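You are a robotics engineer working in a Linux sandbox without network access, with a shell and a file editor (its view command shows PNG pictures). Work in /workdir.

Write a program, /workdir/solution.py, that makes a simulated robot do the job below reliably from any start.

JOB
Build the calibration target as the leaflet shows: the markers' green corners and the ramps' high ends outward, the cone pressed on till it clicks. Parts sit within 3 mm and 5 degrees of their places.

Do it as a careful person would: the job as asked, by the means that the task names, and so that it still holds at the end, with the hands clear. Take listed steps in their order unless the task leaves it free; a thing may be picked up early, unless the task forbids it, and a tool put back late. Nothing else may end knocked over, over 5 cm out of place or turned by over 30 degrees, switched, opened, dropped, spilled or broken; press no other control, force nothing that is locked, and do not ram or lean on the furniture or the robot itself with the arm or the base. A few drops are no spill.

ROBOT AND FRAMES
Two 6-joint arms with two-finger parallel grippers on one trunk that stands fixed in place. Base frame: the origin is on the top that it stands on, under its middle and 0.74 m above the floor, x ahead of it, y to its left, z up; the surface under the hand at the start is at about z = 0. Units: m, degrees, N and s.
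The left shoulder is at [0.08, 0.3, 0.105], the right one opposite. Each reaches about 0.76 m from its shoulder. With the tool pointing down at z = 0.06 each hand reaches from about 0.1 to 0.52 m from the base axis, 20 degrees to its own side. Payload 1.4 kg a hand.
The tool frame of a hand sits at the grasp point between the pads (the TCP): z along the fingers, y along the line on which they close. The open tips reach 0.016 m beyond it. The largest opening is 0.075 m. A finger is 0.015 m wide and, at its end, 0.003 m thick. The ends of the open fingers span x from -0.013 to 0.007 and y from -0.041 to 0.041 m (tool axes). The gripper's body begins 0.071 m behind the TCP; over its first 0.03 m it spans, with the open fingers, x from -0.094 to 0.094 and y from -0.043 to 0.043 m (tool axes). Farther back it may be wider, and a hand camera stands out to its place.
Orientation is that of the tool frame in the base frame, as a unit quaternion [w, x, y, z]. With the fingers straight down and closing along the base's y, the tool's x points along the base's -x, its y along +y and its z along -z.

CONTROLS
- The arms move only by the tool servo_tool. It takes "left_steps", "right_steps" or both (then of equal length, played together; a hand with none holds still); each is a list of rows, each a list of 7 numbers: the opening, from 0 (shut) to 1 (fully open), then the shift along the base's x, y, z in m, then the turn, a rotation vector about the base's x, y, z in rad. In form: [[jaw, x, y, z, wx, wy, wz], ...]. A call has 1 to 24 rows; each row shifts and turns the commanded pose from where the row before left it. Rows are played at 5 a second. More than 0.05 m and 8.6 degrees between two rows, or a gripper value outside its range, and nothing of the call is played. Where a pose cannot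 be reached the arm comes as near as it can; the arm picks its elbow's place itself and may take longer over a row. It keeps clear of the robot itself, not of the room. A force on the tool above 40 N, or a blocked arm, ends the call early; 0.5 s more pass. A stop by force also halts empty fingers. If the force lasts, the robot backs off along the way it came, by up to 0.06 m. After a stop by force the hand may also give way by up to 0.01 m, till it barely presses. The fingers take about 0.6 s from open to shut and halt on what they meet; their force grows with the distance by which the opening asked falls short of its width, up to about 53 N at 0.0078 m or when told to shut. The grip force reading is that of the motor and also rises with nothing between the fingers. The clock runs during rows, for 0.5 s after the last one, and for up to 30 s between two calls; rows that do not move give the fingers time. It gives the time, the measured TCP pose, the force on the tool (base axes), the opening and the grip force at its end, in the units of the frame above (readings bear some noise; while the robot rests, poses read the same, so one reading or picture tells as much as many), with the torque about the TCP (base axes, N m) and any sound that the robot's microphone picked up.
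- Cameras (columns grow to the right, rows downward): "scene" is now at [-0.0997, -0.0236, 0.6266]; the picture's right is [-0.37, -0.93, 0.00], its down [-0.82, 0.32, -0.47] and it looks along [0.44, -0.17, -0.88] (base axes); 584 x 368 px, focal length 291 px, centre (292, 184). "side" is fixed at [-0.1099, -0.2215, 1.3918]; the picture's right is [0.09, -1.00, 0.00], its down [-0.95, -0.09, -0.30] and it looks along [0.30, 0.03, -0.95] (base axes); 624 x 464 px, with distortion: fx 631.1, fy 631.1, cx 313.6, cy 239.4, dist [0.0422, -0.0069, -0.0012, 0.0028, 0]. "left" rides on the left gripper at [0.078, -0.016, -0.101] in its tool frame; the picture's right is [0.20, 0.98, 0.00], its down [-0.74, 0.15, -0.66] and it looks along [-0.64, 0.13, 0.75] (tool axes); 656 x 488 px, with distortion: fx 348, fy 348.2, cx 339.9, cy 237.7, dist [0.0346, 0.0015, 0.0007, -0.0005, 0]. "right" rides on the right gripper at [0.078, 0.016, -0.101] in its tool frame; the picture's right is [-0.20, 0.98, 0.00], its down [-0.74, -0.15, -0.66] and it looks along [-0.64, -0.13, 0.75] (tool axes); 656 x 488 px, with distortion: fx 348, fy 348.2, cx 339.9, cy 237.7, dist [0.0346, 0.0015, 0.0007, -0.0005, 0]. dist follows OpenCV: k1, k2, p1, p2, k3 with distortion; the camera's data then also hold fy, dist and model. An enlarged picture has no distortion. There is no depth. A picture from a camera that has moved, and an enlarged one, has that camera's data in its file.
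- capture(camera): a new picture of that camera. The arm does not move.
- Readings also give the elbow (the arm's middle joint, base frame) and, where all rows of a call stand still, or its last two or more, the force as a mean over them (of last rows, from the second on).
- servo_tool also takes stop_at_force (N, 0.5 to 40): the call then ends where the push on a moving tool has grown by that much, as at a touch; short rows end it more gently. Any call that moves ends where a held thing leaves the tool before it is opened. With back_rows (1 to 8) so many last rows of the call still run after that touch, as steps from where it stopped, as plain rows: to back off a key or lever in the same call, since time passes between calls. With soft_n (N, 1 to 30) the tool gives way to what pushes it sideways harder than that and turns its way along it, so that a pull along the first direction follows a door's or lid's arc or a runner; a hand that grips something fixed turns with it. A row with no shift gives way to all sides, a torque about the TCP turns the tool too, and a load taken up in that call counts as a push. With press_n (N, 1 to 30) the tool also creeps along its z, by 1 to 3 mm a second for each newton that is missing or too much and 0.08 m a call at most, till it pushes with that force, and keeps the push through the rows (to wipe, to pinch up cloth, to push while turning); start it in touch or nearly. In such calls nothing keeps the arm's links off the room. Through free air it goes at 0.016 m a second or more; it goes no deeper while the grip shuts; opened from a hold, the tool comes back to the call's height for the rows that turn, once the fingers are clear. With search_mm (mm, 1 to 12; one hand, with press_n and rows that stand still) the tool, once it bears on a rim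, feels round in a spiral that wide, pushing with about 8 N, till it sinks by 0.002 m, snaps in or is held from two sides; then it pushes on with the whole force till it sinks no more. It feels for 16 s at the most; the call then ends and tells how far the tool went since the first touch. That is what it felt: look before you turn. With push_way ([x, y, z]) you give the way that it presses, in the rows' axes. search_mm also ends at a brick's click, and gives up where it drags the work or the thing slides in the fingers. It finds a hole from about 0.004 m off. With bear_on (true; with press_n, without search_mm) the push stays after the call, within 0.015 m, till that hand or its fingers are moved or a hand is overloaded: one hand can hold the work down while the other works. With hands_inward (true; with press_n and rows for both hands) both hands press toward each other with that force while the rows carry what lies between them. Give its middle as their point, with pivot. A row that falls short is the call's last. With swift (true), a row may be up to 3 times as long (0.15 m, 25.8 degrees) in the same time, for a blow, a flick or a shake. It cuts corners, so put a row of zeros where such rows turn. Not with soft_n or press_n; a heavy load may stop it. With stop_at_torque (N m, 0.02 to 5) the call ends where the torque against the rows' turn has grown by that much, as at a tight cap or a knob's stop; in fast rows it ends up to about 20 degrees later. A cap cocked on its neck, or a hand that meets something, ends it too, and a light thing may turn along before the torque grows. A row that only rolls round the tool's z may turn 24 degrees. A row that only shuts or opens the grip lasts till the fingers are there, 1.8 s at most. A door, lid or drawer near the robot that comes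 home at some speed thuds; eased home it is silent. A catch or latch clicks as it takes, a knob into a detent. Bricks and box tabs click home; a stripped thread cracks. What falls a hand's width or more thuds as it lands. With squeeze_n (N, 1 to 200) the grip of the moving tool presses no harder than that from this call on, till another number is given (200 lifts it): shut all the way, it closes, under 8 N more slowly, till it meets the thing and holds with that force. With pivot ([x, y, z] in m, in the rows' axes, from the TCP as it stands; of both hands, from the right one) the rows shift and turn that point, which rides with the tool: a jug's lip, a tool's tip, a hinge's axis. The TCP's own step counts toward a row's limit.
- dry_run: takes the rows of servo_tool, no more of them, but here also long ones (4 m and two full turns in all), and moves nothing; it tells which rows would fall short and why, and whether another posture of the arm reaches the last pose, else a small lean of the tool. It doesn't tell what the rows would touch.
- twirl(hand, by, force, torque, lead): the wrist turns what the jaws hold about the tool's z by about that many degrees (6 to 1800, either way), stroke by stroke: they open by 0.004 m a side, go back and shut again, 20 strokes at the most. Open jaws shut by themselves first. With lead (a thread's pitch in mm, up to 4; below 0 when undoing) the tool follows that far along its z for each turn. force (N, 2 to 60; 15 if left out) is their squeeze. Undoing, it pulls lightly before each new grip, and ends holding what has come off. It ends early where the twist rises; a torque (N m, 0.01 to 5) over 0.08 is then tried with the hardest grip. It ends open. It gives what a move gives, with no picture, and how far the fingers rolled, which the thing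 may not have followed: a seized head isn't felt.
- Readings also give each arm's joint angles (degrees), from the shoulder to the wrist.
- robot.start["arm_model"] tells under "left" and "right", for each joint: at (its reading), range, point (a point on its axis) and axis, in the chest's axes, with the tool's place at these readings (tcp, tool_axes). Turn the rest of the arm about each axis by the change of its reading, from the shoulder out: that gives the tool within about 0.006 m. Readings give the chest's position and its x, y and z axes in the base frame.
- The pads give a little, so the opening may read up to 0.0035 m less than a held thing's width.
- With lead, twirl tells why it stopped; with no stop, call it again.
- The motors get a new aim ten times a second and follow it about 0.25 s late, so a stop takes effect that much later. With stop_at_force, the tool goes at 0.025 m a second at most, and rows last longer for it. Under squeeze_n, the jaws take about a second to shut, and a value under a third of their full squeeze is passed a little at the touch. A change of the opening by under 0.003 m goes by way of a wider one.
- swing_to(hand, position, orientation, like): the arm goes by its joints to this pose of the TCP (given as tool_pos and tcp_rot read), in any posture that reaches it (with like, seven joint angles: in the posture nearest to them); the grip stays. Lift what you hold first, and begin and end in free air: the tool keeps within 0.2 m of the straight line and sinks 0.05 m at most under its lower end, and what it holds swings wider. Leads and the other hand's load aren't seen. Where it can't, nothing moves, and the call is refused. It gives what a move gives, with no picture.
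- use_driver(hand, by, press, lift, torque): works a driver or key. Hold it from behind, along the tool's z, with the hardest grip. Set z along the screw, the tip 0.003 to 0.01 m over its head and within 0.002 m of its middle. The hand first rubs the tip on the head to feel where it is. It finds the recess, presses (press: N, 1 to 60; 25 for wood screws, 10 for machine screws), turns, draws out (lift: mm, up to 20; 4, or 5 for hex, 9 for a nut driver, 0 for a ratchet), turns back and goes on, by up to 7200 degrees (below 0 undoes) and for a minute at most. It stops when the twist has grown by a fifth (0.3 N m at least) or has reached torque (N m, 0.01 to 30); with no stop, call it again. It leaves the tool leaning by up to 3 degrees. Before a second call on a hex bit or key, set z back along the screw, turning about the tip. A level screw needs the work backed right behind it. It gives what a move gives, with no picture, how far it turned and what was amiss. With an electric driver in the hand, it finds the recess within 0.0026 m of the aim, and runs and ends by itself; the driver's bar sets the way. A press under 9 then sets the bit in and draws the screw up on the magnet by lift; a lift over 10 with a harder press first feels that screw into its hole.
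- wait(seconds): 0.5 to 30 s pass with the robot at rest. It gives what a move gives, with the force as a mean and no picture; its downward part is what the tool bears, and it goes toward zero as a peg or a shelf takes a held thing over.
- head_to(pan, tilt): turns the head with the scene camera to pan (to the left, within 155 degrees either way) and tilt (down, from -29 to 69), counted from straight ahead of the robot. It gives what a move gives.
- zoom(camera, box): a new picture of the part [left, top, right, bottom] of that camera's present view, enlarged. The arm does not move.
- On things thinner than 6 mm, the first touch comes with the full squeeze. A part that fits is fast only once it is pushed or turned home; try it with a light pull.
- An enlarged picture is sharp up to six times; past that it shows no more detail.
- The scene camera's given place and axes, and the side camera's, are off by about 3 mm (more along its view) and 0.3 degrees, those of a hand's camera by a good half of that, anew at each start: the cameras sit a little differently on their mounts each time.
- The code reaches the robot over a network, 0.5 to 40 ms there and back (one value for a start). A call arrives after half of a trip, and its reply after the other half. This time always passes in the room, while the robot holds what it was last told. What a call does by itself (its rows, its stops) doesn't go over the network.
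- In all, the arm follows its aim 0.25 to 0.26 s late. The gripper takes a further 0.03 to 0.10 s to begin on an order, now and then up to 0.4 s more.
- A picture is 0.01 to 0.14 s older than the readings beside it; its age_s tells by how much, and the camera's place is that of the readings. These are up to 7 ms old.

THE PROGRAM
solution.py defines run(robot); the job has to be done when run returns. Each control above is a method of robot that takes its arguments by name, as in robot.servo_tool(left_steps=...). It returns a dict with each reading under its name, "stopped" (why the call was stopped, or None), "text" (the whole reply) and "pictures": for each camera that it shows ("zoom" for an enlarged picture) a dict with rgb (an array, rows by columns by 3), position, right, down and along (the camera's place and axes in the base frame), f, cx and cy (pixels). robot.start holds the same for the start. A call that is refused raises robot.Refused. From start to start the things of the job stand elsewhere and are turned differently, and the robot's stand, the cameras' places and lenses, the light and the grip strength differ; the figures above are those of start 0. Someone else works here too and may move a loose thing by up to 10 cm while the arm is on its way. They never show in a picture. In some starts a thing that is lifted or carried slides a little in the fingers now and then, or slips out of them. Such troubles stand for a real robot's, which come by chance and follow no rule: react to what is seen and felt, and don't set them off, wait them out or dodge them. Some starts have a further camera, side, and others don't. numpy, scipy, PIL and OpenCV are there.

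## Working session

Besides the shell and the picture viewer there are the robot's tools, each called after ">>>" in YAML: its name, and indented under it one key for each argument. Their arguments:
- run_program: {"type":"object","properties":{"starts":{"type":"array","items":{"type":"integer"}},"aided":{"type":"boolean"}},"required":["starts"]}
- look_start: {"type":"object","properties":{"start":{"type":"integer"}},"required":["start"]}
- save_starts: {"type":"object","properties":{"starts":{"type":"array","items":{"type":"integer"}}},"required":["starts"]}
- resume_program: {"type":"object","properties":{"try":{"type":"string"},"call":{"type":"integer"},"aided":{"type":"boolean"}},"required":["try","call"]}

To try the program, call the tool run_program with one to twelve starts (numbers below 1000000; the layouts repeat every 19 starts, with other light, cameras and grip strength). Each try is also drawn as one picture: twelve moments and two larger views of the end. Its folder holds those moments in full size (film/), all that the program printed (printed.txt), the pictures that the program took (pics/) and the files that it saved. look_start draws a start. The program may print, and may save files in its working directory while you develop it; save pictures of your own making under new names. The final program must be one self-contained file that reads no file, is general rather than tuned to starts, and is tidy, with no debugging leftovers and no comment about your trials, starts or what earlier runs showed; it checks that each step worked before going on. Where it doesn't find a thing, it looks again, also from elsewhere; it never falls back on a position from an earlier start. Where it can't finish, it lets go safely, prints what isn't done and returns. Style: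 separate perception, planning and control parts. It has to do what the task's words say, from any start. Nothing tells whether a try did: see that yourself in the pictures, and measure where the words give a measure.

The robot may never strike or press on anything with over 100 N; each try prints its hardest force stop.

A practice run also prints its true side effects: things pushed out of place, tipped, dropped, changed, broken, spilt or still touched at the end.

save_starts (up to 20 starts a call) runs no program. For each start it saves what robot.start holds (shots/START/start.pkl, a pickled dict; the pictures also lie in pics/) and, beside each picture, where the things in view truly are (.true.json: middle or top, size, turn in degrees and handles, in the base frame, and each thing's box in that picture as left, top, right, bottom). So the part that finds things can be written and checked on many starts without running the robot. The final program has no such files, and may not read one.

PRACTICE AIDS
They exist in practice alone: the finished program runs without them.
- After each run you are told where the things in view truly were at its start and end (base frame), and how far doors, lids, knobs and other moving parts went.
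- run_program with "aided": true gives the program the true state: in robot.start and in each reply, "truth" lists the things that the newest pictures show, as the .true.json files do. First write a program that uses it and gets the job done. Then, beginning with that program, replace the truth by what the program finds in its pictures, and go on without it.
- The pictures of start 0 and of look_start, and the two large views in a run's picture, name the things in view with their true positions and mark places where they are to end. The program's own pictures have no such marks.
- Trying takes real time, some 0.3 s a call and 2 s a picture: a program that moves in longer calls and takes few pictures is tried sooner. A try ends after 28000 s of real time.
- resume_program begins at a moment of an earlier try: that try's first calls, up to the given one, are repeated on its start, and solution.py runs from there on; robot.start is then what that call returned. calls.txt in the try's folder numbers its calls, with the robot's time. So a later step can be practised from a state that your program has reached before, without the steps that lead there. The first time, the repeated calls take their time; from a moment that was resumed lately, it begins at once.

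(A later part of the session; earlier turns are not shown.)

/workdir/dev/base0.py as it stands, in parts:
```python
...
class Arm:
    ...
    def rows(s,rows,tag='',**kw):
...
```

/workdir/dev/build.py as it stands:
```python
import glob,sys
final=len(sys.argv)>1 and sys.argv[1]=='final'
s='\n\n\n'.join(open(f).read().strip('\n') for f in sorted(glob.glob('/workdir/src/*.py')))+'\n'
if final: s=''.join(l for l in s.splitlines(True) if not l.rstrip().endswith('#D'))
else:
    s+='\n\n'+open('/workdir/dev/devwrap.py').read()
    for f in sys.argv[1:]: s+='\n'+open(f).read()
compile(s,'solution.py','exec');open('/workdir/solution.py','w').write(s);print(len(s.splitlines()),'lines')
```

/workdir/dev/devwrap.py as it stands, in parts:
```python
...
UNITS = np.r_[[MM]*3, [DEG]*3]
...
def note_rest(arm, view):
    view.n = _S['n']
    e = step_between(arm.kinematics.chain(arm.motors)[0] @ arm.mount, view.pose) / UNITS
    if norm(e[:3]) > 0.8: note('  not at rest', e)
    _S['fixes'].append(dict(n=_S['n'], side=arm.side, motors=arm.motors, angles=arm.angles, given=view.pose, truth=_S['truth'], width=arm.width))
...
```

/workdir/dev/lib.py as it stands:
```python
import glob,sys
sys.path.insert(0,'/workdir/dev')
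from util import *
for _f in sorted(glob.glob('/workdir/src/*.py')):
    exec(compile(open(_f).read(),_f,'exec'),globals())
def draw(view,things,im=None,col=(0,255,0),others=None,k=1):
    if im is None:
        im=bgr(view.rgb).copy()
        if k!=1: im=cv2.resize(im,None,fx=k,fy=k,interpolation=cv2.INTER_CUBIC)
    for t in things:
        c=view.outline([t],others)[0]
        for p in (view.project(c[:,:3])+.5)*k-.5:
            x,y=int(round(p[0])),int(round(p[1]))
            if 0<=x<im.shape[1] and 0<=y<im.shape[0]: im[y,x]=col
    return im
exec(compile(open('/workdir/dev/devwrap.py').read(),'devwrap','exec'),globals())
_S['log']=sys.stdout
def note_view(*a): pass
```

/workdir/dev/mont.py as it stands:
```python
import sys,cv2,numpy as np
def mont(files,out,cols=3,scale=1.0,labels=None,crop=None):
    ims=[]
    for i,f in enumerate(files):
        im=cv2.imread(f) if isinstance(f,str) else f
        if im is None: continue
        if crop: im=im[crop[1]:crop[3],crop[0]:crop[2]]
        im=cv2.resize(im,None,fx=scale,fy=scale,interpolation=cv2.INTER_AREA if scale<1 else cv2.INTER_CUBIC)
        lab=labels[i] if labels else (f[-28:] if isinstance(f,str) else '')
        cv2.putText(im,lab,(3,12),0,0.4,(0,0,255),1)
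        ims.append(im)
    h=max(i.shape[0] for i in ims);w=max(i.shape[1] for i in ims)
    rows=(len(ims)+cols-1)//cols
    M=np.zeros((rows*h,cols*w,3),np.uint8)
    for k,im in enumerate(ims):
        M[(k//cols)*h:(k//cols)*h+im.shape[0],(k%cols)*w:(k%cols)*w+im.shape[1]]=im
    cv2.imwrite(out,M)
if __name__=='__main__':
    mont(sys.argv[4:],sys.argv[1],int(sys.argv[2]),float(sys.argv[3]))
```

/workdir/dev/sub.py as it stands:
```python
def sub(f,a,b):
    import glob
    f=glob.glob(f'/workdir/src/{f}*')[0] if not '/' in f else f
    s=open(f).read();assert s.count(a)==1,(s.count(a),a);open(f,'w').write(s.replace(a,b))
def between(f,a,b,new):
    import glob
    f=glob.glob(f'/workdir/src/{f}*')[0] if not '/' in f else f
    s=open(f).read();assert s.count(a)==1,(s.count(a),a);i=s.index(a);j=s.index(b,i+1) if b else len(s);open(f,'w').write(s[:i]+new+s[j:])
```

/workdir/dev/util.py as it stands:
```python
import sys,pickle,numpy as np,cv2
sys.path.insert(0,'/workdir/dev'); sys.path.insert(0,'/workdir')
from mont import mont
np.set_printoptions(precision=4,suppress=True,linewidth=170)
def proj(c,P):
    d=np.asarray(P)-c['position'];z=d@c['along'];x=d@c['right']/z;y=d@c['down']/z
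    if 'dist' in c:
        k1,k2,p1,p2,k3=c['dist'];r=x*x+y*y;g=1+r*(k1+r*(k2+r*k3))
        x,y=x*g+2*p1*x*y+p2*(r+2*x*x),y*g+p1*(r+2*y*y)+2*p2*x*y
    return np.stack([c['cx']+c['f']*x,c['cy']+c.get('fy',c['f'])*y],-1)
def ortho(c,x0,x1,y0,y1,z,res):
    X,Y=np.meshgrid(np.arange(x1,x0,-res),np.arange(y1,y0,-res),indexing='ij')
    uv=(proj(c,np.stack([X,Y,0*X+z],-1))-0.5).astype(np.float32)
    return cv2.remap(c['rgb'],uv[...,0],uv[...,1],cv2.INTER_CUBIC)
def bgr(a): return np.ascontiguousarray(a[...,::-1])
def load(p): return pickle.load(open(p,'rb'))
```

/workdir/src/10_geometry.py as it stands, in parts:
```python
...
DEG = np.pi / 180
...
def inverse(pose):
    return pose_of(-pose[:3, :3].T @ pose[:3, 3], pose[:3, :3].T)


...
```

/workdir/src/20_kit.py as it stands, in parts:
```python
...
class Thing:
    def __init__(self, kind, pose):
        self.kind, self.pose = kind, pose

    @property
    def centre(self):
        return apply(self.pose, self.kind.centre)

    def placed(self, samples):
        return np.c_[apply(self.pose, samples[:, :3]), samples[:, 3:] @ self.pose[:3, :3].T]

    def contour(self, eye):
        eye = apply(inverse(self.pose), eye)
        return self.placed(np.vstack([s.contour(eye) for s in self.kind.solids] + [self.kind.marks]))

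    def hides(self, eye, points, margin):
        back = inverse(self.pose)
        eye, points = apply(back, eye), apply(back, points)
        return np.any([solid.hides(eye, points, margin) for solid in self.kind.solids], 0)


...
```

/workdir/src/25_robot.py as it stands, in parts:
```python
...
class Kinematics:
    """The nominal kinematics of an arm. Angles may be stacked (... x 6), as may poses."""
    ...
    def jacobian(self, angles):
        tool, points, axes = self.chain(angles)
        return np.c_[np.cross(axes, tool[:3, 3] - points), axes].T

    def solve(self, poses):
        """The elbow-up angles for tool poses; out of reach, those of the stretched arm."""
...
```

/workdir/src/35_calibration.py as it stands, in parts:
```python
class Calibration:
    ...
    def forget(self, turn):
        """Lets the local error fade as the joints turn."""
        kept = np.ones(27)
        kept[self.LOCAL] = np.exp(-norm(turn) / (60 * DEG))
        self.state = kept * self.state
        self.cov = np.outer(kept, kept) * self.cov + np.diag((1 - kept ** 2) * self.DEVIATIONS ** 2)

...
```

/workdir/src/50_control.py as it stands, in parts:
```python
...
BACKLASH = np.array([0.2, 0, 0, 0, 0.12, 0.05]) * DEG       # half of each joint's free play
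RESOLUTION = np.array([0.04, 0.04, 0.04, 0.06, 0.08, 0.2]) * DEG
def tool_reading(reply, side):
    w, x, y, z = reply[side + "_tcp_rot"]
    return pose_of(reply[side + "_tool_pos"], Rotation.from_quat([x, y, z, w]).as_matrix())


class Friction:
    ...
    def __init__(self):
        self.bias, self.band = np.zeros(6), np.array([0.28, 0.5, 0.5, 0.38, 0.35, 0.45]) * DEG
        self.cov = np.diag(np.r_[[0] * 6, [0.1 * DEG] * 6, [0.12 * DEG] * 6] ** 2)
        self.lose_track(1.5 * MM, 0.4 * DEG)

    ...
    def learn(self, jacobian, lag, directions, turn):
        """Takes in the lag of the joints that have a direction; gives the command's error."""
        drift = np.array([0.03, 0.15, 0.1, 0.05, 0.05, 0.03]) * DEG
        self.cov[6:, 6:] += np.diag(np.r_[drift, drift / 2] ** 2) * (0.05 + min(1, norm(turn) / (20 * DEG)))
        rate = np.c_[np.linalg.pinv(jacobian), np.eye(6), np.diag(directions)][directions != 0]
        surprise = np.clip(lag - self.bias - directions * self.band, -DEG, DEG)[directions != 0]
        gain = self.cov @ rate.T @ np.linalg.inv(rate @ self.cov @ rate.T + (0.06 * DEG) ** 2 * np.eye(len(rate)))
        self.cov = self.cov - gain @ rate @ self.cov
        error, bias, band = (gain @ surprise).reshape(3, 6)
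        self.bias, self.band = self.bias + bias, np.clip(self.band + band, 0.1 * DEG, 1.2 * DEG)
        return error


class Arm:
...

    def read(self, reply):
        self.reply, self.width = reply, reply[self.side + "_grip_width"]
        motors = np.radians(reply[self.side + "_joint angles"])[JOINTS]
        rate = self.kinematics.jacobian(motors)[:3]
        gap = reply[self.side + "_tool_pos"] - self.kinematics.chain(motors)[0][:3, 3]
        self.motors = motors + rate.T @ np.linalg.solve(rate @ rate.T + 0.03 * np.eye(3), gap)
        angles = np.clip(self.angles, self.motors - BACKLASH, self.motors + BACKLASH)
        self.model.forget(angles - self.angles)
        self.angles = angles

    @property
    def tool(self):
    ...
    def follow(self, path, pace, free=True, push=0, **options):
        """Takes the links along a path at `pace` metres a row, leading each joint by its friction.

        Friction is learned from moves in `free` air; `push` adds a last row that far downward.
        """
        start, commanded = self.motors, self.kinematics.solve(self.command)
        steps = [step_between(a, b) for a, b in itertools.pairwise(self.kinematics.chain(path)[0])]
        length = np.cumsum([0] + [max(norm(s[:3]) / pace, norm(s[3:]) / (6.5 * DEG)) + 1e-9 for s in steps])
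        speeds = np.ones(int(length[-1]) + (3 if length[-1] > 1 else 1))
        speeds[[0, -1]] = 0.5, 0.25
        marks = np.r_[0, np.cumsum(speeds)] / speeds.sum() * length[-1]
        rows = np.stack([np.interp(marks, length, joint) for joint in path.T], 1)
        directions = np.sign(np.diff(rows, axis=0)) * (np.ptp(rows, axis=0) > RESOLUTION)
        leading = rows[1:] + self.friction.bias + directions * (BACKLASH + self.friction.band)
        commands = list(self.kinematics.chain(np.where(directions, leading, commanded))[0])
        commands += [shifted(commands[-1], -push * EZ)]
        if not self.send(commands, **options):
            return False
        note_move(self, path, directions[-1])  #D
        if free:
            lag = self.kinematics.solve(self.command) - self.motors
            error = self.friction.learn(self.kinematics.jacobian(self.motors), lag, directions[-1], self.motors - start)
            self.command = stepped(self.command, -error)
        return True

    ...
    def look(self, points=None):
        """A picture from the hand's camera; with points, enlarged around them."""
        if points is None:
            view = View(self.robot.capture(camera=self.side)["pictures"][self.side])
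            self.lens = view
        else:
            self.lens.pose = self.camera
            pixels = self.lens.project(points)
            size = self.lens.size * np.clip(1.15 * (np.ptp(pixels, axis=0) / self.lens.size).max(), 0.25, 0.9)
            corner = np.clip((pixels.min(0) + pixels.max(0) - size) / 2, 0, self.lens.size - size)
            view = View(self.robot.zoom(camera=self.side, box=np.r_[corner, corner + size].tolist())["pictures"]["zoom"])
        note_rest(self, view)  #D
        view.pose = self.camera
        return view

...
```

>>> run_program:
  starts: [0]
  aided: true

```text
start 0: the program ran to its end; ended at 570 s after 374 calls; force stops 0; side effects: none; picture: runs/007_start0/film.png
truly, at the start (base frame, m): medium ball post middle [0.282, 0.143, 0.044], turned -90.0 degrees; short ball post middle [0.222, 0.027, 0.034], turned -90.0 degrees; short ball post middle [0.222, 0.143, 0.034], turned -90.0 degrees; tall ball post middle [0.282, 0.027, 0.054], turned -90.0 degrees; medium ball post middle [0.222, 0.085, 0.044], turned -90.0 degrees; tall ball post middle [0.282, 0.085, 0.054], turned -90.0 degrees; corner marker middle [0.226, -0.425, 0.02], turned -90.0 degrees; corner marker middle [0.226, -0.495, 0.02], turned 0.0 degrees; corner marker middle [0.298, -0.425, 0.02], turned 0.0 degrees; corner marker middle [0.298, -0.565, 0.02], turned 180.0 degrees; ramp block middle [0.226, -0.565, 0.029], turned -90.0 degrees; ramp block middle [0.298, -0.495, 0.029], turned 0.0 degrees; steel spindle middle [0.365, 0.015, 0.038], turned -90.0 degrees; large step disc middle [0.475, -0.472, 0.006], turned -115.0 degrees; medium step disc middle [0.396, 0.099, 0.006], turned -107.0 degrees; small step disc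 middle [0.398, -0.431, 0.006], turned -107.0 degrees
truly, at the end (base frame, m): medium ball post middle [0.282, 0.143, 0.044], turned -90.0 degrees; short ball post middle [0.222, 0.027, 0.034], turned -90.0 degrees; short ball post middle [0.222, 0.143, 0.034], turned -90.0 degrees; tall ball post middle [0.282, 0.027, 0.054], turned -90.0 degrees; medium ball post middle [0.222, 0.085, 0.044], turned -90.0 degrees; tall ball post middle [0.282, 0.085, 0.054], turned -90.0 degrees; corner marker middle [0.226, -0.425, 0.02], turned -90.0 degrees; corner marker middle [0.226, -0.495, 0.02], turned 0.0 degrees; corner marker middle [0.298, -0.425, 0.02], turned 0.0 degrees; corner marker middle [0.298, -0.565, 0.02], turned 180.0 degrees; ramp block middle [0.226, -0.565, 0.029], turned -90.0 degrees; ramp block middle [0.298, -0.495, 0.029], turned 0.0 degrees; steel spindle middle [0.365, 0.015, 0.038], turned -90.0 degrees; large step disc middle [0.475, -0.472, 0.006], turned -115.0 degrees; medium step disc middle [0.396, 0.099, 0.006], turned -107.0 degrees; small step disc middle [0.398, -0.431, 0.006], turned -107.0 degrees
```

```bash
cd /workdir && rm -f view/*.png; python3 -c "import matplotlib; print(matplotlib.__version__)"; python3 -c "
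import sys;sys.path.insert(0,'dev')
from util import *
np.set_printoptions(precision=2,sign=' ',floatmode='fixed',linewidth=250)
D=np.pi/180
L=load('runs/007_start0/fric.pkl')
for m in L:
  if m['tag']=='r': continue
  js=(0,2,3) if m['tag']=='a' else (1,4,5)
  print(m['n'],'%+.1f'%(m['d'][js[0]]/D),*[np.round((m['c'][j]-m['qs'][:,j])/D*100).astype(int) for j in js])
"
```

```text
1 +0.2 [ 35  35  35] [ 52  51  50] [-38 -38 -39]
1 +0.2 [ 28  27  26] [ 26  25  23] [-25 -25 -26]
1 +0.2 [ 24  24  22] [ 41  41  32] [-45 -45 -38]
1 +0.2 [ 25  25  23] [ 32  32  30] [-26 -26 -27]
1 +0.2 [ 6  6  6] [ 24  24  23] [-33 -33 -33]
1 +0.2 [ 7  6  5] [ 38  33  32] [-47 -44 -45]
1 +0.2 [ 10   8   8] [ 30  30  28] [-38 -39 -39]
1 +0.2 [ 16  16  11] [ 44  43  24] [-55 -54 -33]
1 +0.2 [ 8  8  8] [ 26  26  25] [-30 -30 -31]
1 +0.2 [ 19  18  17] [ 20  20  19] [-28 -28 -28]
1 -0.2 [-3 -3 -3] [ 2  2  1] [-10 -10 -11]
1 -0.2 [-25 -25 -25] [-26 -26 -27] [ 15  15  14]
1 -0.2 [-25 -28 -28] [-48 -48 -48] [ 35  35  35]
1 -0.2 [-37 -37 -37] [-67 -67 -67] [ 54  54  54]
1 -0.2 [-50 -50 -48] [-81 -81 -80] [ 72  72  73]
1 -0.2 [-46 -45 -45] [-101 -101 -100] [ 81  82  82]
1 -0.2 [-54 -56 -55] [-114 -116 -110] [ 65  68  65]
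1 -0.2 [-67 -67 -67] [-76 -76 -74] [ 33  33  34]
1 -0.2 [-54 -54 -52] [-76 -76 -74] [ 44  44  45]
1 -0.2 [-55 -55 -54] [-88 -87 -85] [ 54  53  55]
1 +1.5 [ 7  7  6] [ 35  34  32] [-36 -37 -36]
1 +1.5 [ 2  5 -1] [ 3 -3 -4] [-6 -4 -4]
1 +1.5 [ -5  -6 -15] [ 3  3  1] [-14 -15  -6]
1 -1.5 [-96 -95 -95] [-94 -93 -87] [ 16  17  14]
1 -1.5 [-35 -34 -33] [-87 -86 -81] [ 32  33  30]
1 -1.5 [-36 -39 -38] [-50 -49 -48] [ 10  11  12]
6 +1.5 [-10 -11 -12] [ 4  3  1] [-25 -26 -27]
6 +1.5 [ 2  2  2] [ 51  51  50] [-58 -58 -59]
6 +1.5 [ 7  7  6] [ 34  34  32] [-36 -37 -36]
6 -1.5 [-36 -36 -35] [-71 -70 -68] [ 43  43  44]
6 -1.5 [-54 -54 -53] [-46 -48 -44] [ 2  4  3]
6 -1.5 [-60 -53 -52] [-66 -59 -58] [ 15  12  12]
1 -0.2 [ 19  19  19] [-15 -16 -15] [-23 -23 -23]
1 -0.2 [ 3 -1  4] [-32 -35 -35] [-44 -43 -43]
1 -0.2 [-14 -14 -14] [-51 -52 -52] [-54 -54 -54]
1 -0.2 [-33 -33 -27] [-35 -35 -31] [-53 -53 -54]
1 -0.2 [-42 -40 -34] [-34 -35 -35] [-64 -64 -63]
1 -0.2 [-54 -54 -52] [-55 -51 -52] [-83 -84 -84]
1 -0.2 [-51 -55 -53] [-42 -42 -42] [-54 -54 -54]
1 -0.2 [-60 -60 -55] [-33 -34 -34] [-74 -64 -64]
1 -0.2 [-15 -14 -13] [-35 -33 -33] [-63 -64 -64]
1 -0.2 [-34 -34 -34] [-53 -53 -53] [-74 -74 -74]
1 +0.2 [-13 -13  -7] [-34 -34 -34] [-54 -54 -54]
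1 +0.2 [ 6  6  5] [-13 -16 -16] [-34 -33 -33]
1 +0.2 [ 25  26  26] [ 7  5  8] [-14 -14 -14]
1 +0.2 [ 44  45  45] [-10  -3  -3] [-15  -4  -4]
1 +0.2 [ 67  67  67] [-12 -11 -11] [-4  6  6]
1 +0.2 [ 69  69  70] [ 17  16   8] [ 16  16  16]
1 +0.2 [ 89  89  88] [ 37  29  28] [ 36  36  36]
1 +0.2 [ 46  47  44] [ 18  26  18] [ 46  46  46]
1 +0.2 [ 58  63  57] [ 17  19  19] [ 16  16  16]
1 +0.2 [ 76  76  75] [ 38  38  37] [ 36  36  36]
1 -1.5 [-59 -59 -54] [-56 -53 -53] [-53 -54 -54]
1 -1.5 [-23 -24 -23] [-51 -52 -52] [-74 -74 -74]
1 -1.5 [-34 -34 -33] [-61 -65 -65] [-74 -73 -73]
1 +1.5 [ 105   66   63] [-3  4  4] [ 26  27  27]
1 +1.5 [ 76  77  76] [ 16  13  13] [ 36  37  37]
1 +1.5 [ 98  97  96] [ 5  6  6] [ 7  6  6]
6 -1.5 [-36 -35 -35] [-47 -52 -44] [-63 -64 -64]
6 -1.5 [-33 -31 -31] [-54 -52 -52] [-54 -54 -54]
6 -1.5 [-47 -47 -45] [-72 -72 -72] [-64 -64 -64]
6 +1.5 [ 77  75  75] [ 46  46  46] [ 46  46  46]
6 +1.5 [ 86  87  86] [ 38  30  30] [ 26  25  25]
6 +1.5 [ 67  67  67] [ 56  56  56] [ 56  56  56]Traceback (most recent call last):
  File "<string>", line 1, in <module>
    import matplotlib; print(matplotlib.__version__)
    ^^^^^^^^^^^^^^^^^
ModuleNotFoundError: No module named 'matplotlib'
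```

```bash
cd /workdir && python3 -c "
import sys;sys.path.insert(0,'dev')
from util import *
np.set_printoptions(precision=2,sign=' ',floatmode='fixed',linewidth=250)
D=np.pi/180
L=[m for m in load('runs/007_start0/fric.pkl') if m['tag']=='r']
d=np.array([m['d'] for m in L])/D;lag=np.array([m['c']-m['qs'][1] for m in L])/D;dq=np.array([m['qs'][1]-m['q0'] for m in L])/D;n=np.array([m['n'] for m in L])
pre=lag+dq
for j in range(6):
  o=np.argsort(pre[:,j]);print('j',j+1,' '.join('%d:%d'%(pre[i,j]*100,lag[i,j]*100) for i in o))
R=np.full(lag.shape,np.nan)
for j in range(6):
  for s in (1,-1):
    k=dq[:,j]*s>0.25;R[k,j]=lag[k,j]-lag[k,j].mean();print(j+1,s,k.sum(),round(lag[k,j].mean(),2),round(lag[k,j].std(),2),[round(float(lag[k&(n==x),j].mean()),2) for x in(1,3,6)])
print(np.ma.corrcoef(np.ma.masked_invalid(R).T).round(1))
" 2>/dev/null
```

```text
j 1 -303:-54 -252:-76 -212:-61 -199:-43 -193:-46 -191:-69 -176:-48 -175:-54 -174:-66 -168:-70 -164:-36 -157:-55 -145:-54 -113:-65 -101:-59 -94:-55 -72:-55 -71:-43 -69:-41 -68:-50 -65:-42 -64:-44 -63:-54 -62:-43 -58:-45 -56:-54 -54:-63 -53:-54 -50:-42 -49:-48 -44:-42 -41:-27 -37:-33 -29:-20 -28:-32 -20:-16 -18:-18 -9:-13 -8:-31 -3:-17 -2:-14 -1:-12 9:-23 12:-32 13:-11 16:-25 23:-16 46:-4 46:-17 58:21 94:-24 97:-2 126:-13 129:-7 137:-34 174:-7 202:-18 230:-8 231:-14 239:-12
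j 2 -263:-37 -240:-59 -209:-30 -203:-36 -185:-39 -163:-60 -117:-32 -97:-30 -91:-57 -85:-61 -74:-13 -71:-16 -71:-13 -70:-53 -62:-42 -62:-7 -60:-44 -45:-6 -39:-17 -34:-30 -23:-2 -16:-7 2:1 5:6 13:9 20:25 23:21 24:28 28:25 29:29 31:30 32:34 33:35 37:40 46:32 56:56 57:55 60:62 68:56 74:66 82:71 84:69 84:74 92:85 97:65 100:54 114:84 115:68 119:48 122:89 133:105 152:60 170:71 192:75 206:74 216:64 216:101 257:114 294:73 350:79
j 3 -298:-66 -290:-40 -287:-75 -277:-28 -271:-77 -261:-53 -190:-26 -98:-50 -78:-25 -64:-18 -60:-33 -59:-36 -57:-46 -51:-22 -47:-42 -44:-43 -39:-25 -38:-40 -29:-28 -26:-20 -21:-14 -20:-16 -19:7 -19:-9 -9:1 -8:-6 8:-1 10:12 12:2 14:19 18:21 19:11 27:24 28:21 34:29 39:37 42:40 42:22 49:39 50:45 51:30 62:49 64:46 66:44 69:48 80:72 97:48 101:22 102:41 103:32 124:36 124:13 139:36 164:38 190:39 194:28 197:74 202:72 208:46 294:65
j 4 -306:-77 -301:-42 -296:-67 -290:-51 -264:-53 -200:-21 -174:-62 -165:-56 -163:-69 -158:-46 -107:-56 -102:-48 -96:-51 -94:-40 -86:-48 -84:-59 -83:-52 -83:-69 -83:-50 -72:-37 -61:-57 -58:-56 -54:-22 -51:-50 -47:-36 -37:-32 -27:-14 -27:-26 -11:-24 -8:-25 -5:-15 2:-37 15:2 19:10 20:1 30:20 32:-8 33:-26 34:-4 35:2 39:-12 44:8 50:28 57:20 62:5 73:-5 80:23 88:3 90:18 90:17 100:-31 126:45 151:-1 161:13 166:16 172:4 199:31 215:-22 227:39 257:29
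j 5 -293:-43 -288:-67 -260:-36 -254:-52 -219:-28 -194:-43 -179:-46 -165:-34 -138:-57 -137:-42 -134:-43 -123:-64 -122:-25 -102:-62 -79:-40 -74:-33 -68:-28 -68:-39 -61:-33 -58:-27 -52:-31 -52:-14 -51:-38 -44:-43 -43:-22 -40:-9 -39:-37 -38:-29 -34:-23 -33:-13 -31:-34 -28:-27 -28:-26 -25:-26 -14:-12 -8:1 -4:-4 6:5 16:7 23:11 25:6 31:1 32:-9 36:6 37:6 54:25 65:28 73:40 76:25 110:31 120:11 140:32 150:11 155:7 156:35 205:17 222:11 241:30 256:54 274:58
j 6 -308:-39 -298:-78 -297:-78 -268:-59 -263:-73 -224:-73 -194:-63 -159:-48 -158:-58 -138:-68 -128:-58 -123:-43 -103:-73 -98:-58 -84:-63 -73:-43 -64:-43 -59:-47 -58:-49 -44:-44 -28:-28 -18:-19 -18:-28 -18:-18 -13:-13 -3:-3 1:1 6:-3 6:-3 11:1 11:10 11:0 16:-3 16:-12 26:16 26:-3 30:1 31:11 31:31 31:11 31:20 31:21 36:5 36:5 51:1 56:6 66:15 71:1 71:21 80:11 91:30 95:6 101:20 101:30 110:31 116:45 156:46 156:6 171:31 286:46
1 1 17 -0.14 0.13 [-0.06, -0.22, -0.14]
1 -1 18 -0.56 0.11 [-0.64, -0.57, -0.51]
2 1 16 0.77 0.18 [0.84, 0.74, 0.74]
2 -1 14 -0.32 0.18 [-0.15, -0.33, -0.4]
3 1 14 0.43 0.17 [0.6, 0.41, 0.34]
3 -1 13 -0.39 0.24 [-0.59, -0.29, -0.26]
4 1 24 0.05 0.21 [-0.04, 0.07, 0.07]
4 -1 20 -0.51 0.14 [-0.48, -0.51, -0.55]
5 1 19 0.22 0.17 [0.25, 0.18, 0.29]
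5 -1 22 -0.4 0.15 [-0.5, -0.32, -0.42]
6 1 21 0.17 0.17 [0.26, 0.08, 0.18]
6 -1 15 -0.61 0.13 [-0.64, -0.62, -0.6]
[[1.0 0.2 -0.6 0.3 0.8 0.4]
 [0.2 1.0 -0.7 0.5 0.1 0.2]
 [-0.6 -0.7 1.0 -0.6 -0.5 0.1]
 [0.3 0.5 -0.6 1.0 0.3 0.1]
 [0.8 0.1 -0.5 0.3 1.0 0.2]
 [0.4 0.2 0.1 0.1 0.2 1.0]]
```

```bash
cd /workdir && cat > dev/an9.py <<'EOF'
import sys;sys.path.insert(0,'dev')
from lib import *
np.set_printoptions(precision=2,sign=' ',floatmode='fixed',linewidth=250)
L=load('runs/007_start0/fric.pkl');S=load('runs/007_start0/log.pkl')['start'];k=Kinematics(S['arm_model']['right'],S['chest position'])
lag=np.array([m['c']-m['qs'][2] for m in L]);F=np.array([m['F'][2] for m in L]);J=np.array([k.jacobian(m['qs'][2]) for m in L])
tau=np.einsum('nij,ni->nj',J,F)
for i,m in enumerate(L[:32]): print(m['n'],'%+.1f'%(m['d'][0]/DEG),F[i],tau[i],(J[i]@lag[i])/UNITS)
A=np.c_[lag/DEG,np.ones(len(L))]
x=np.linalg.lstsq(A,tau,rcond=None)[0];print(x.T);print((tau-A@x).std(0),tau.std(0))
EOF
python3 dev/an9.py
```

```text
1 +0.2 [ 0.00 -0.60  1.40 -0.03  0.02  0.00] [-0.16 -0.34 -0.29  0.07  0.12 -0.03] [-0.98  2.19 -4.75  0.01  0.70  0.02]
1 +0.2 [ 1.10 -0.80  1.90 -0.08  0.06 -0.02] [-0.32 -0.40 -0.61 -0.12  0.24 -0.04] [-0.33  1.91 -3.61  0.04  0.58 -0.08]
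1 +0.2 [ 1.40 -1.00  1.40 -0.07  0.02  0.04] [-0.34 -0.31 -0.58 -0.22  0.28 -0.11] [-0.11  1.70 -4.06  0.02  0.55 -0.11]
1 +0.2 [ 1.50  0.00  1.50 -0.04  0.04  0.04] [-0.08 -0.32 -0.69 -0.30  0.09 -0.06] [-0.50  1.60 -3.81 -0.00  0.60 -0.00]
1 +0.2 [ 0.20  0.30 -0.20 -0.05 -0.01  0.02] [ 0.08  0.06 -0.02 -0.06  0.01 -0.02] [ 0.28  0.70 -3.42 -0.04  0.44 -0.19]
1 +0.2 [ 0.20  0.20  1.00 -0.04  0.02  0.04] [ 0.08 -0.23 -0.28 -0.03  0.00 -0.04] [ 0.40  0.71 -3.87 -0.04  0.42 -0.20]
1 +0.2 [ 0.60 -0.80  1.90 -0.02  0.03  0.04] [-0.22 -0.45 -0.53 -0.05  0.16 -0.08] [ 0.29  0.76 -3.74 -0.05  0.45 -0.08]
1 +0.2 [ 1.70 -0.80  1.80 -0.02  0.04  0.03] [-0.32 -0.41 -0.76 -0.29  0.21 -0.08] [ 0.14  0.95 -3.52 -0.02  0.47  0.07]
1 +0.2 [ 0.00 -0.10  0.00 -0.01 -0.01  0.00] [-0.03 -0.01  0.00  0.00  0.03 -0.01] [ 0.17  0.34 -3.53 -0.18  0.44  0.00]
1 +0.2 [-0.60  0.40  1.70 -0.04  0.02  0.03] [ 0.19 -0.41 -0.28  0.15 -0.07 -0.01] [ 0.16  0.81 -3.36 -0.18  0.43  0.10]
1 -0.2 [-1.10 -1.60  0.30  0.00  0.00  0.01] [-0.32 -0.09  0.32  0.37  0.20 -0.06] [ 0.55 -0.11 -2.30 -0.16  0.37 -0.10]
1 -0.2 [ 1.60 -0.20  0.10 -0.02  0.03  0.01] [-0.18  0.02 -0.37 -0.32  0.12 -0.04] [ 0.98 -0.85 -1.38 -0.09  0.43 -0.31]
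1 -0.2 [-0.40  0.90 -0.60 -0.01 -0.01  0.02] [ 0.29  0.15  0.17  0.02 -0.15  0.02] [ 1.11 -1.10 -0.42 -0.12  0.41 -0.24]
1 -0.2 [ 0.90  0.30 -0.10 -0.04 -0.03 -0.03] [-0.03  0.01 -0.24 -0.25  0.05  0.02] [ 1.25 -1.45  0.38 -0.11  0.43 -0.32]
1 -0.2 [-1.00  0.60 -0.10  0.02 -0.04 -0.01] [ 0.23 -0.02  0.18  0.15 -0.15  0.05] [ 1.24 -2.06  1.02 -0.13  0.46 -0.44]
1 -0.2 [ 0.40  0.50 -1.00  0.01 -0.01 -0.02] [ 0.08  0.25  0.10 -0.14 -0.06  0.04] [ 1.66 -1.73  1.83 -0.09  0.37 -0.41]
1 -0.2 [-2.10  0.30 -1.30 -0.01 -0.06 -0.01] [ 0.24  0.27  0.77  0.41 -0.12  0.04] [ 2.87 -1.83  2.44  0.00  0.09 -0.50]
1 -0.2 [-2.20 -0.50 -1.70  0.02 -0.06  0.02] [ 0.06  0.36  0.93  0.48 -0.03 -0.02] [ 2.74 -2.52  0.97 -0.02  0.11 -0.62]
1 -0.2 [-2.50  0.30 -1.60 -0.03 -0.03  0.00] [ 0.28  0.37  0.97  0.54 -0.12  0.04] [ 2.08 -1.93  1.02 -0.02  0.21 -0.48]
1 -0.2 [-2.20  0.10 -2.30  0.02 -0.03  0.02] [ 0.22  0.54  1.07  0.47 -0.13  0.01] [ 2.17 -2.03  1.58 -0.02  0.18 -0.50]
1 +1.5 [ 0.50 -0.10  0.90  0.01 -0.02  0.01] [-0.06 -0.25 -0.36 -0.13  0.03 -0.02] [ 0.06  0.38 -3.55 -0.10  0.42  0.10]
1 +1.5 [ 1.80  0.40  1.10 -0.03  0.04  0.04] [-0.02 -0.24 -0.71 -0.40  0.04 -0.05] [ 0.40 -0.08 -2.00 -0.17  0.37  0.01]
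1 +1.5 [ 1.80 -1.30  1.90  0.01  0.04  0.01] [-0.50 -0.46 -0.78 -0.27  0.28 -0.08] [ 0.48 -0.86 -2.54 -0.24  0.45 -0.13]
1 -1.5 [-2.40 -0.30 -1.20  0.04 -0.02  0.07] [ 0.22  0.28  0.90  0.54 -0.13 -0.04] [ 4.74 -2.95  1.68  0.18 -0.22 -0.69]
1 -1.5 [-1.50 -0.60 -0.60 -0.01 -0.07  0.01] [-0.02  0.09  0.50  0.33  0.05 -0.02] [ 2.89 -1.15  1.37 -0.08 -0.06 -0.11]
1 -1.5 [-1.40 -0.20 -1.20  0.00 -0.02 -0.02] [ 0.04  0.27  0.63  0.32 -0.02  0.03] [ 2.18 -1.48 -0.11 -0.06  0.11 -0.14]
6 +1.5 [ 1.50  1.30  0.80  0.00  0.01 -0.01] [ 0.21 -0.18 -0.66 -0.43 -0.14  0.05] [ 1.16  0.12 -2.15  0.06  0.23  0.04]
6 +1.5 [-0.30 -0.90  1.70 -0.01  0.06  0.00] [-0.21 -0.38 -0.22  0.20  0.11 -0.03] [ 0.29 -0.17 -4.33 -0.22  0.33  0.15]
6 +1.5 [-1.70 -1.30  0.40 -0.01  0.04  0.01] [-0.17 -0.05  0.49  0.54  0.10 -0.04] [-0.11  0.33 -3.51 -0.12  0.41  0.10]
6 -1.5 [-2.00  0.30 -1.40  0.00 -0.05 -0.04] [ 0.22  0.32  0.78  0.39 -0.13  0.08] [ 1.74 -1.11  0.94 -0.04  0.21 -0.30]
6 -1.5 [-2.50 -0.50 -1.20  0.01 -0.01 -0.06] [ 0.02  0.28  0.94  0.60 -0.04  0.07] [ 2.45 -1.53  0.05  0.13  0.05 -0.47]
6 -1.5 [-2.60 -0.50 -1.30  0.03 -0.02  0.00] [ 0.07  0.28  0.96  0.61 -0.06  0.01] [ 2.62 -1.49  0.78  0.14 -0.03 -0.36]
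[[-0.47  0.06  0.01 -0.00  0.10 -0.03 -0.14]
 [-0.05 -0.16 -0.56 -0.18 -0.05  0.03 -0.02]
 [-0.32  0.38 -1.23 -0.60 -0.07  0.14 -0.34]
 [-0.23  0.50 -0.64 -0.47  0.00  0.09 -0.29]
 [ 0.30 -0.04 -0.02 -0.01 -0.13  0.07  0.09]
 [-0.07  0.01  0.01  0.01  0.02 -0.10 -0.03]]
[ 0.15  0.16  0.37  0.23  0.09  0.04] [ 0.19  0.28  0.57  0.37  0.12  0.06]
```

```bash
cd /workdir && python3 - <<'EOF'
import sys;sys.path.insert(0,'dev')
from sub import *
between('50','    def read(self, reply):','    @property\n    def tool','''    def read(self, reply):
        self.reply, self.width = reply, reply[self.side + "_grip_width"]
        self.read_pose(tool_reading(reply, self.side))

    def read_pose(self, reading):
        self.motors = self.kinematics.solve(reading)
        angles = np.clip(self.angles, self.motors - BACKLASH, self.motors + BACKLASH)
        self.model.forget(angles - self.angles)
        self.angles = angles

''')
sub('50','''        note_rest(self, view)  #D
''','''        self.read_pose(view.pose @ inverse(self.mount))
        note_rest(self, view)  #D
''')
sub('50','''        directions = np.sign(np.diff(rows, axis=0)) * (np.ptp(rows, axis=0) > RESOLUTION)
''','''        moving = np.ptp(rows, axis=0) > RESOLUTION
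        directions = np.sign(np.diff(rows, axis=0) + 1e-6 * (rows[-1] - rows[0])) * moving
''')
sub('50','np.where(directions, leading, commanded)','np.where(moving, leading, commanded)')
sub('50','np.array([0.03, 0.15, 0.1, 0.05, 0.05, 0.03]) * DEG','np.array([0.03, 0.1, 0.06, 0.04, 0.03, 0.03]) * DEG')
sub('50','(0.06 * DEG) ** 2','(0.18 * DEG) ** 2')
sub('50','np.array([0.28, 0.5, 0.5, 0.38, 0.35, 0.45])','np.array([0.22, 0.55, 0.47, 0.3, 0.3, 0.4])')
sub('50','[0.1 * DEG] * 6, [0.12 * DEG] * 6]','[0.1 * DEG] * 6, [0.08 * DEG] * 6]')
EOF
python3 dev/build.py
```

```text
1548 lines
```

>>> run_program:
  starts: [0,21]
  aided: true

```text
start 0: the program ran to its end; ended at 174 s after 143 calls; force stops 0; side effects: none; picture: runs/008_start0/film.png
truly, at the start (base frame, m): medium ball post middle [0.282, 0.143, 0.044], turned -90.0 degrees; short ball post middle [0.222, 0.027, 0.034], turned -90.0 degrees; short ball post middle [0.222, 0.143, 0.034], turned -90.0 degrees; tall ball post middle [0.282, 0.027, 0.054], turned -90.0 degrees; medium ball post middle [0.222, 0.085, 0.044], turned -90.0 degrees; tall ball post middle [0.282, 0.085, 0.054], turned -90.0 degrees; corner marker middle [0.226, -0.425, 0.02], turned -90.0 degrees; corner marker middle [0.226, -0.495, 0.02], turned 0.0 degrees; corner marker middle [0.298, -0.425, 0.02], turned 0.0 degrees; corner marker middle [0.298, -0.565, 0.02], turned 180.0 degrees; ramp block middle [0.226, -0.565, 0.029], turned -90.0 degrees; ramp block middle [0.298, -0.495, 0.029], turned 0.0 degrees; steel spindle middle [0.365, 0.015, 0.038], turned -90.0 degrees; large step disc middle [0.475, -0.472, 0.006], turned -115.0 degrees; medium step disc middle [0.396, 0.099, 0.006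], turned -107.0 degrees; small step disc middle [0.398, -0.431, 0.006], turned -107.0 degrees
truly, at the end (base frame, m): medium ball post middle [0.282, 0.143, 0.044], turned -90.0 degrees; short ball post middle [0.222, 0.027, 0.034], turned -90.0 degrees; short ball post middle [0.222, 0.143, 0.034], turned -90.0 degrees; tall ball post middle [0.282, 0.027, 0.054], turned -90.0 degrees; medium ball post middle [0.222, 0.085, 0.044], turned -90.0 degrees; tall ball post middle [0.282, 0.085, 0.054], turned -90.0 degrees; corner marker middle [0.226, -0.425, 0.02], turned -90.0 degrees; corner marker middle [0.226, -0.495, 0.02], turned 0.0 degrees; corner marker middle [0.298, -0.425, 0.02], turned 0.0 degrees; corner marker middle [0.298, -0.565, 0.02], turned 180.0 degrees; ramp block middle [0.226, -0.565, 0.029], turned -90.0 degrees; ramp block middle [0.298, -0.495, 0.029], turned 0.0 degrees; steel spindle middle [0.285, -0.2, 0.046], turned -120.0 degrees; large step disc middle [0.285, -0.2, 0.036], turned -70.0 degrees; medium step disc middle [0.285, -0.2, 0.048], turned -168.0 degrees; small step disc middle [0.284, -0.2, 0.06], turned -61.0 degrees
y", line 1479, in run
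    Job(robot).run()
    ~~~~~~~~~~~~~~^^
  File "solution.py", line 1464, in run
    plan = self.choose(seats)
  File "solution.py", line 1384, in choose
    raise Trouble(f"no grasp takes the {kind.name} to its place")
<run_path>.Trouble: no grasp takes the cone to its place

start 21: the program ran to its end; ended at 568 s after 520 calls; force stops 0; side effects: none; picture: runs/008_start21/film.png
truly, at the start (base frame, m): medium ball post middle [0.282, 0.143, 0.044], turned -90.0 degrees; short ball post middle [0.222, 0.027, 0.034], turned -90.0 degrees; short ball post middle [0.222, 0.143, 0.034], turned -90.0 degrees; tall ball post middle [0.282, 0.027, 0.054], turned -90.0 degrees; medium ball post middle [0.222, 0.085, 0.044], turned -90.0 degrees; tall ball post middle [0.282, 0.085, 0.054], turned -90.0 degrees; corner marker middle [0.226, -0.425, 0.02], turned -90.0 degrees; corner marker middle [0.226, -0.495, 0.02], turned 0.0 degrees; corner marker middle [0.298, -0.425, 0.02], turned 0.0 degrees; corner marker middle [0.298, -0.565, 0.02], turned 180.0 degrees; ramp block middle [0.226, -0.565, 0.029], turned -90.0 degrees; ramp block middle [0.298, -0.495, 0.029], turned 0.0 degrees; steel spindle middle [0.365, 0.015, 0.038], turned -90.0 degrees; large step disc middle [0.406, -0.539, 0.006], turned -76.0 degrees; medium step disc middle [0.476, 0.06, 0.006], turned -73.0 degrees; small step disc middle [0.395, -0.381, 0.006], turned -124.0 degrees
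truly, at the end (base frame, m): medium ball post middle [0.227, -0.142, 0.052], turned -119.0 degrees; short ball post middle [0.227, -0.258, 0.042], turned -120.0 degrees; short ball post middle [0.227, -0.2, 0.042], turned -105.0 degrees; tall ball post middle [0.343, -0.142, 0.062], turned -120.0 degrees; medium ball post middle [0.343, -0.2, 0.052], turned -90.0 degrees; tall ball post middle [0.343, -0.258, 0.062], turned -135.0 degrees; corner marker middle [0.227, -0.316, 0.028], turned 0.0 degrees; corner marker middle [0.343, -0.084, 0.028], turned 179.0 degrees; corner marker middle [0.343, -0.316, 0.028], turned 90.0 degrees; corner marker middle [0.227, -0.084, 0.028], turned -90.0 degrees; ramp block middle [0.285, -0.084, 0.037], turned -90.0 degrees; ramp block middle [0.285, -0.316, 0.037], turned 90.0 degrees; steel spindle middle [0.285, -0.2, 0.046], turned -123.0 degrees; large step disc middle [0.285, -0.2, 0.036], turned -18.0 degrees; medium step disc middle [0.285, -0.2, 0.048], turned -105.0 degrees; small step disc middle [0.286, -0.2, 0.06], turned -81.0 degrees
```

View /workdir/runs/008_start21/film.png

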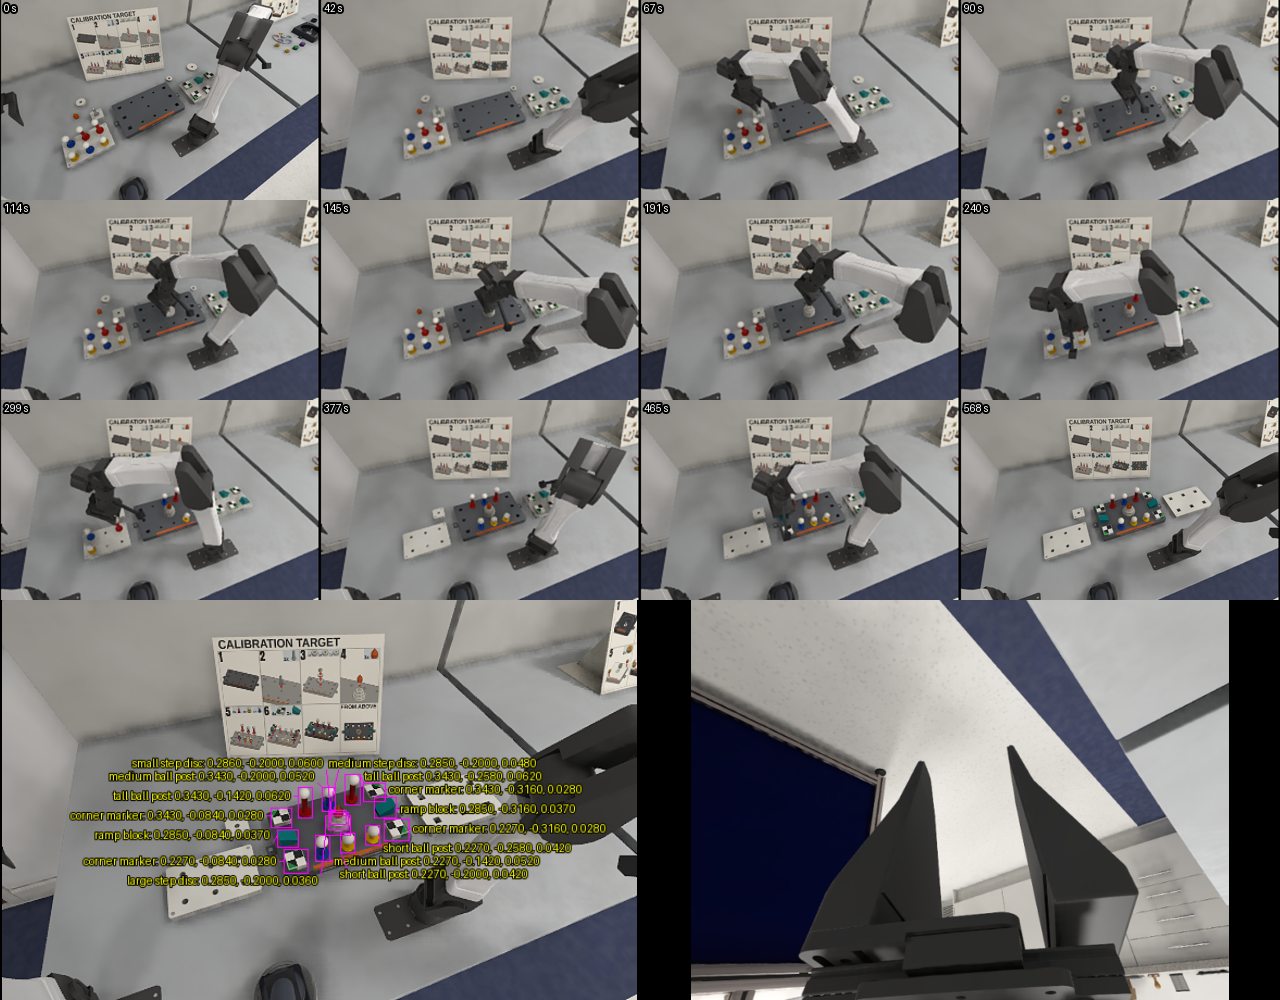

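```bash
cd /workdir && cp solution.py dev/sol_008.py; egrep 'PLAN|closed|align|insert|press|REPLY|END' runs/008_start21/log.txt | sed 's/ q \[.*//' | cut -c1-130 | head -90
```

```text
27 60s PLAN spindle at row 0, column 0 right cost 0.95 from [0.3711 0.0146 0.018] tilt 10
35 71s closed 0.0109 52.00 [-0.56 0.36 1.79 0.18 0.01 -0.10]
40 76s align error [-1.09 1.00 -11.72 -0.14 -0.42 -0.00]
43 78s align error [1.37 -0.33 -1.48 -0.18 -0.49 -0.00]
46 79s align error [0.99 -0.06 -1.30 -0.00 -0.31 -0.00]
49 80s align error [0.27 -0.75 -1.38 -0.04 -0.21 -0.00]
52 82s align error [0.68 0.49 0.31 0.11 0.12 -0.00]
55 83s align error [-0.40 -0.82 0.53 -0.34 0.23 0.00]
57 86s insert error [0.30 -0.37 -0.69 0.10 0.05 -0.00] [0.3 1.50 7.80]
61 90s PLAN large step disc at row 0, column 0 right cost 0.6987 from [0.4132 -0.5413 -0.] tilt 10
68 101s closed 0.055 52.30 [0.29 -0.57 0.37 0.03 0.04 -0.18]
73 108s align error [2.31 -2.26 -8.91 0.80 -0.43 -0.00]
76 109s align error [-0.40 2.00 -0.85 0.22 -0.20 -0.00]
79 110s align error [0.36 0.30 -1.32 0.06 -0.05 -0.00]
80 114s insert error [0.28 -0.74 -0.92 0.15 -0.32 -0.00] [0.70 -0.70 6.60]
84 118s PLAN medium step disc at row 0, column 0 right cost 2.94 from [0.4824 0.0597 0.] tilt 30
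91 128s closed 0.0422 51.70 [-0.23 -0.21 -0.17 -0.11 0.16 0.07]
96 134s align error [-0.12 0.63 -8.41 0.47 -1.53 -0.00]
99 136s align error [-0.30 -0.54 -1.35 0.28 0.19 -0.00]
102 137s align error [1.39 0.57 0.21 -0.28 -0.20 0.00]
105 138s align error [-0.69 -0.22 2.21 0.36 -0.23 -0.00]
108 140s align error [-0.44 0.41 1.62 -0.21 -0.22 0.00]
111 141s align error [1.30 1.03 2.15 0.06 -0.02 -0.00]
113 145s insert error [-0.85 -0.13 -0.79 0.11 -0.06 -0.00] [0.2 0.5 6.50]
117 149s PLAN small step disc at row 0, column 0 right cost 1.06 from [0.4014 -0.3829 0.] tilt 5
123 157s closed 0.0306 52.30 [-0.38 -0.01 -0.57 -0.07 0.20 -0.13]
128 163s align error [3.30 -1.29 -10.26 0.79 -0.39 -0.00]
131 164s align error [-0.49 2.62 -1.63 0.32 -0.22 -0.00]
134 166s align error [-0.51 0.63 -0.27 -0.10 0.06 0.00]
137 167s align error [-0.08 0.36 0.16 -0.00 0.14 0.00]
138 170s insert error [0.30 0.23 -1.65 0.01 0.08 0.00] [1.50 -0.80 7.40]
142 174s PLAN cone at row 0, column 0 right cost 4.36 from [0.4157 0.0983 -0.] tilt 25
150 185s closed 0.021 52.00 [0.32 -0.63 -1.26 -0.07 0.06 -0.03]
155 191s align error [0.97 2.83 -11.09 -2.09 4.74 0.00]
158 193s align error [-0.12 0.78 -0.32 0.01 -0.11 -0.00]
161 194s align error [-0.16 0.35 -0.88 -0.14 0.02 0.00]
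162 196s insert error [-0.30 -0.22 -13.15 -0.38 1.09 0.00] [-0.5 -1.30 14.80]
163 197s press [-0.19 -0.18 -12.26 -0.52 1.43 0.00] [-1.70 -2.10 17.60]
164 198s press [-2.71 -1.25 -4.87 -0.71 1.86 0.00] [-1.90 -1.30 13.40]
165 199s press [-3.37 -1.53 -4.87 -0.75 1.96 0.00] [-3.60 -1.20 15.50]
166 199s press [-3.83 -1.95 -3.69 -0.94 2.38 0.00] [-3.20 -2.40 17.80]
167 200s press [-4.15 -2.09 -1.89 -0.99 2.50 0.00] [-4.60 -2.20 19.20]
168 201s REPLY {'heard': 'snap'}
168 201s press [-4.81 -2.40 -1.43 -1.22 3.01 0.00] [-5.70 -2.10 23.50]
169 202s press [-4.82 -2.54 -1.02 -1.25 3.03 0.00] [-6.10 -2.50 27.20]
170 202s press [-3.92 -2.17 0.38 -1.21 2.91 0.00] [-6.90 -3.50 29.70]
174 206s PLAN red ball post at row 1, column -1 right cost 1.37 from [0.288 0.0846 0.018] tilt 15
182 217s closed 0.0235 52.40 [-0.92 -0.96 -0.59 -0.22 0.24 0.14]
187 224s align error [1.71 1.25 -15.83 -0.48 -0.46 0.00]
190 226s align error [0.85 -0.99 -3.92 -0.14 -0.31 0.00]
193 227s align error [0.89 0.39 -0.09 -0.04 -0.14 -0.00]
196 228s align error [-0.08 0.15 0.66 -0.05 -0.10 0.00]
197 231s insert error [0.33 0.01 -1.41 -0.09 0.22 0.00] [1.70 -0.1 6.90]
201 234s PLAN yellow ball post at row -1, column -1 right cost 1.59 from [0.228 0.0265 0.018] tilt 10
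209 247s closed 0.0234 52.60 [0.55 -1.37 -0.21 -0.22 -0.08 -0.41]
214 253s align error [-1.22 0.22 -14.56 0.91 -0.64 -0.00]
217 255s align error [-0.74 0.18 -2.90 0.12 0.40 0.00]
220 257s align error [0.46 -0.01 0.29 0.18 -0.59 -0.00]
221 259s insert error [0.18 -0.21 -1.98 -0.01 -0.18 -0.00] [1.20 1.10 7.70]
225 262s PLAN blue ball post at row 1, column 0 right cost 0.94 from [0.2279 0.0846 0.018] tilt 10
231 272s closed 0.0235 52.10 [-0.03 0.00 0.64 0.05 -0.11 -0.06]
236 278s align error [-2.57 0.74 -17.06 -0.54 0.10 0.00]
239 280s align error [0.57 -0.81 -2.43 -0.14 -0.29 0.00]
242 282s align error [-0.77 -1.13 -2.34 -0.26 0.15 0.00]
245 283s align error [0.54 -1.00 0.26 -0.23 0.08 0.00]
248 285s align error [-0.60 1.31 0.30 -0.21 0.14 0.00]
251 286s align error [0.12 -0.90 1.08 -0.23 -0.09 0.00]
253 289s insert error [0.35 0.20 -0.49 -0.16 -0.04 0.00] [0.4 1.50 5.50]
257 293s PLAN red ball post at row 1, column 1 right cost 0.96 from [0.2882 0.0265 0.018] tilt 15
263 301s closed 0.0237 52.30 [-0.59 0.04 0.23 -0.09 0.01 -0.01]
268 306s align error [-0.68 3.28 -10.53 0.25 -0.76 -0.00]
271 308s align error [1.51 0.84 0.70 0.16 -0.34 -0.00]
274 309s align error [0.88 -0.01 0.15 0.09 -0.12 -0.00]
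277 310s align error [-0.94 1.43 -0.42 -0.00 0.24 0.00]
280 312s align error [-1.15 -0.39 -0.06 0.02 0.01 -0.00]
283 313s align error [-0.44 0.20 1.19 0.02 0.13 0.00]
284 315s insert error [0.15 -0.54 -0.07 -0.04 0.28 0.00] [1.10 -0.2 3.70]
288 319s PLAN yellow ball post at row -1, column 0 right cost 1.99 from [0.2278 0.1426 0.018] tilt 20
294 328s closed 0.0234 52.20 [-0.47 -0.71 -0.31 -0.20 0.19 0.10]
299 334s align error [2.27 0.55 -13.40 -0.28 -0.02 0.00]
302 335s align error [0.10 -0.08 -1.04 -0.13 0.23 0.00]
303 338s insert error [0.32 -0.00 -1.24 -0.16 0.20 0.00] [-0.6 0.2 6.90]
307 341s PLAN blue ball post at row -1, column 1 right cost 2.17 from [0.2879 0.1427 0.018] tilt 25
314 351s closed 0.0235 51.50 [0.30 0.16 -0.37 -0.16 0.01 0.10]
319 357s align error [3.27 1.47 -9.72 -0.16 -0.84 -0.00]
322 358s align error [1.69 -0.35 -0.71 -0.03 -0.30 -0.00]
325 360s align error [-1.11 2.27 0.22 0.52 0.39 -0.00]
328 361s align error [1.42 0.17 1.67 0.13 -0.84 -0.00]
331 362s align error [0.22 -0.66 0.55 -0.05 0.14 0.00]
334 363s align error [0.20 -0.58 1.07 -0.04 0.13 0.00]
```

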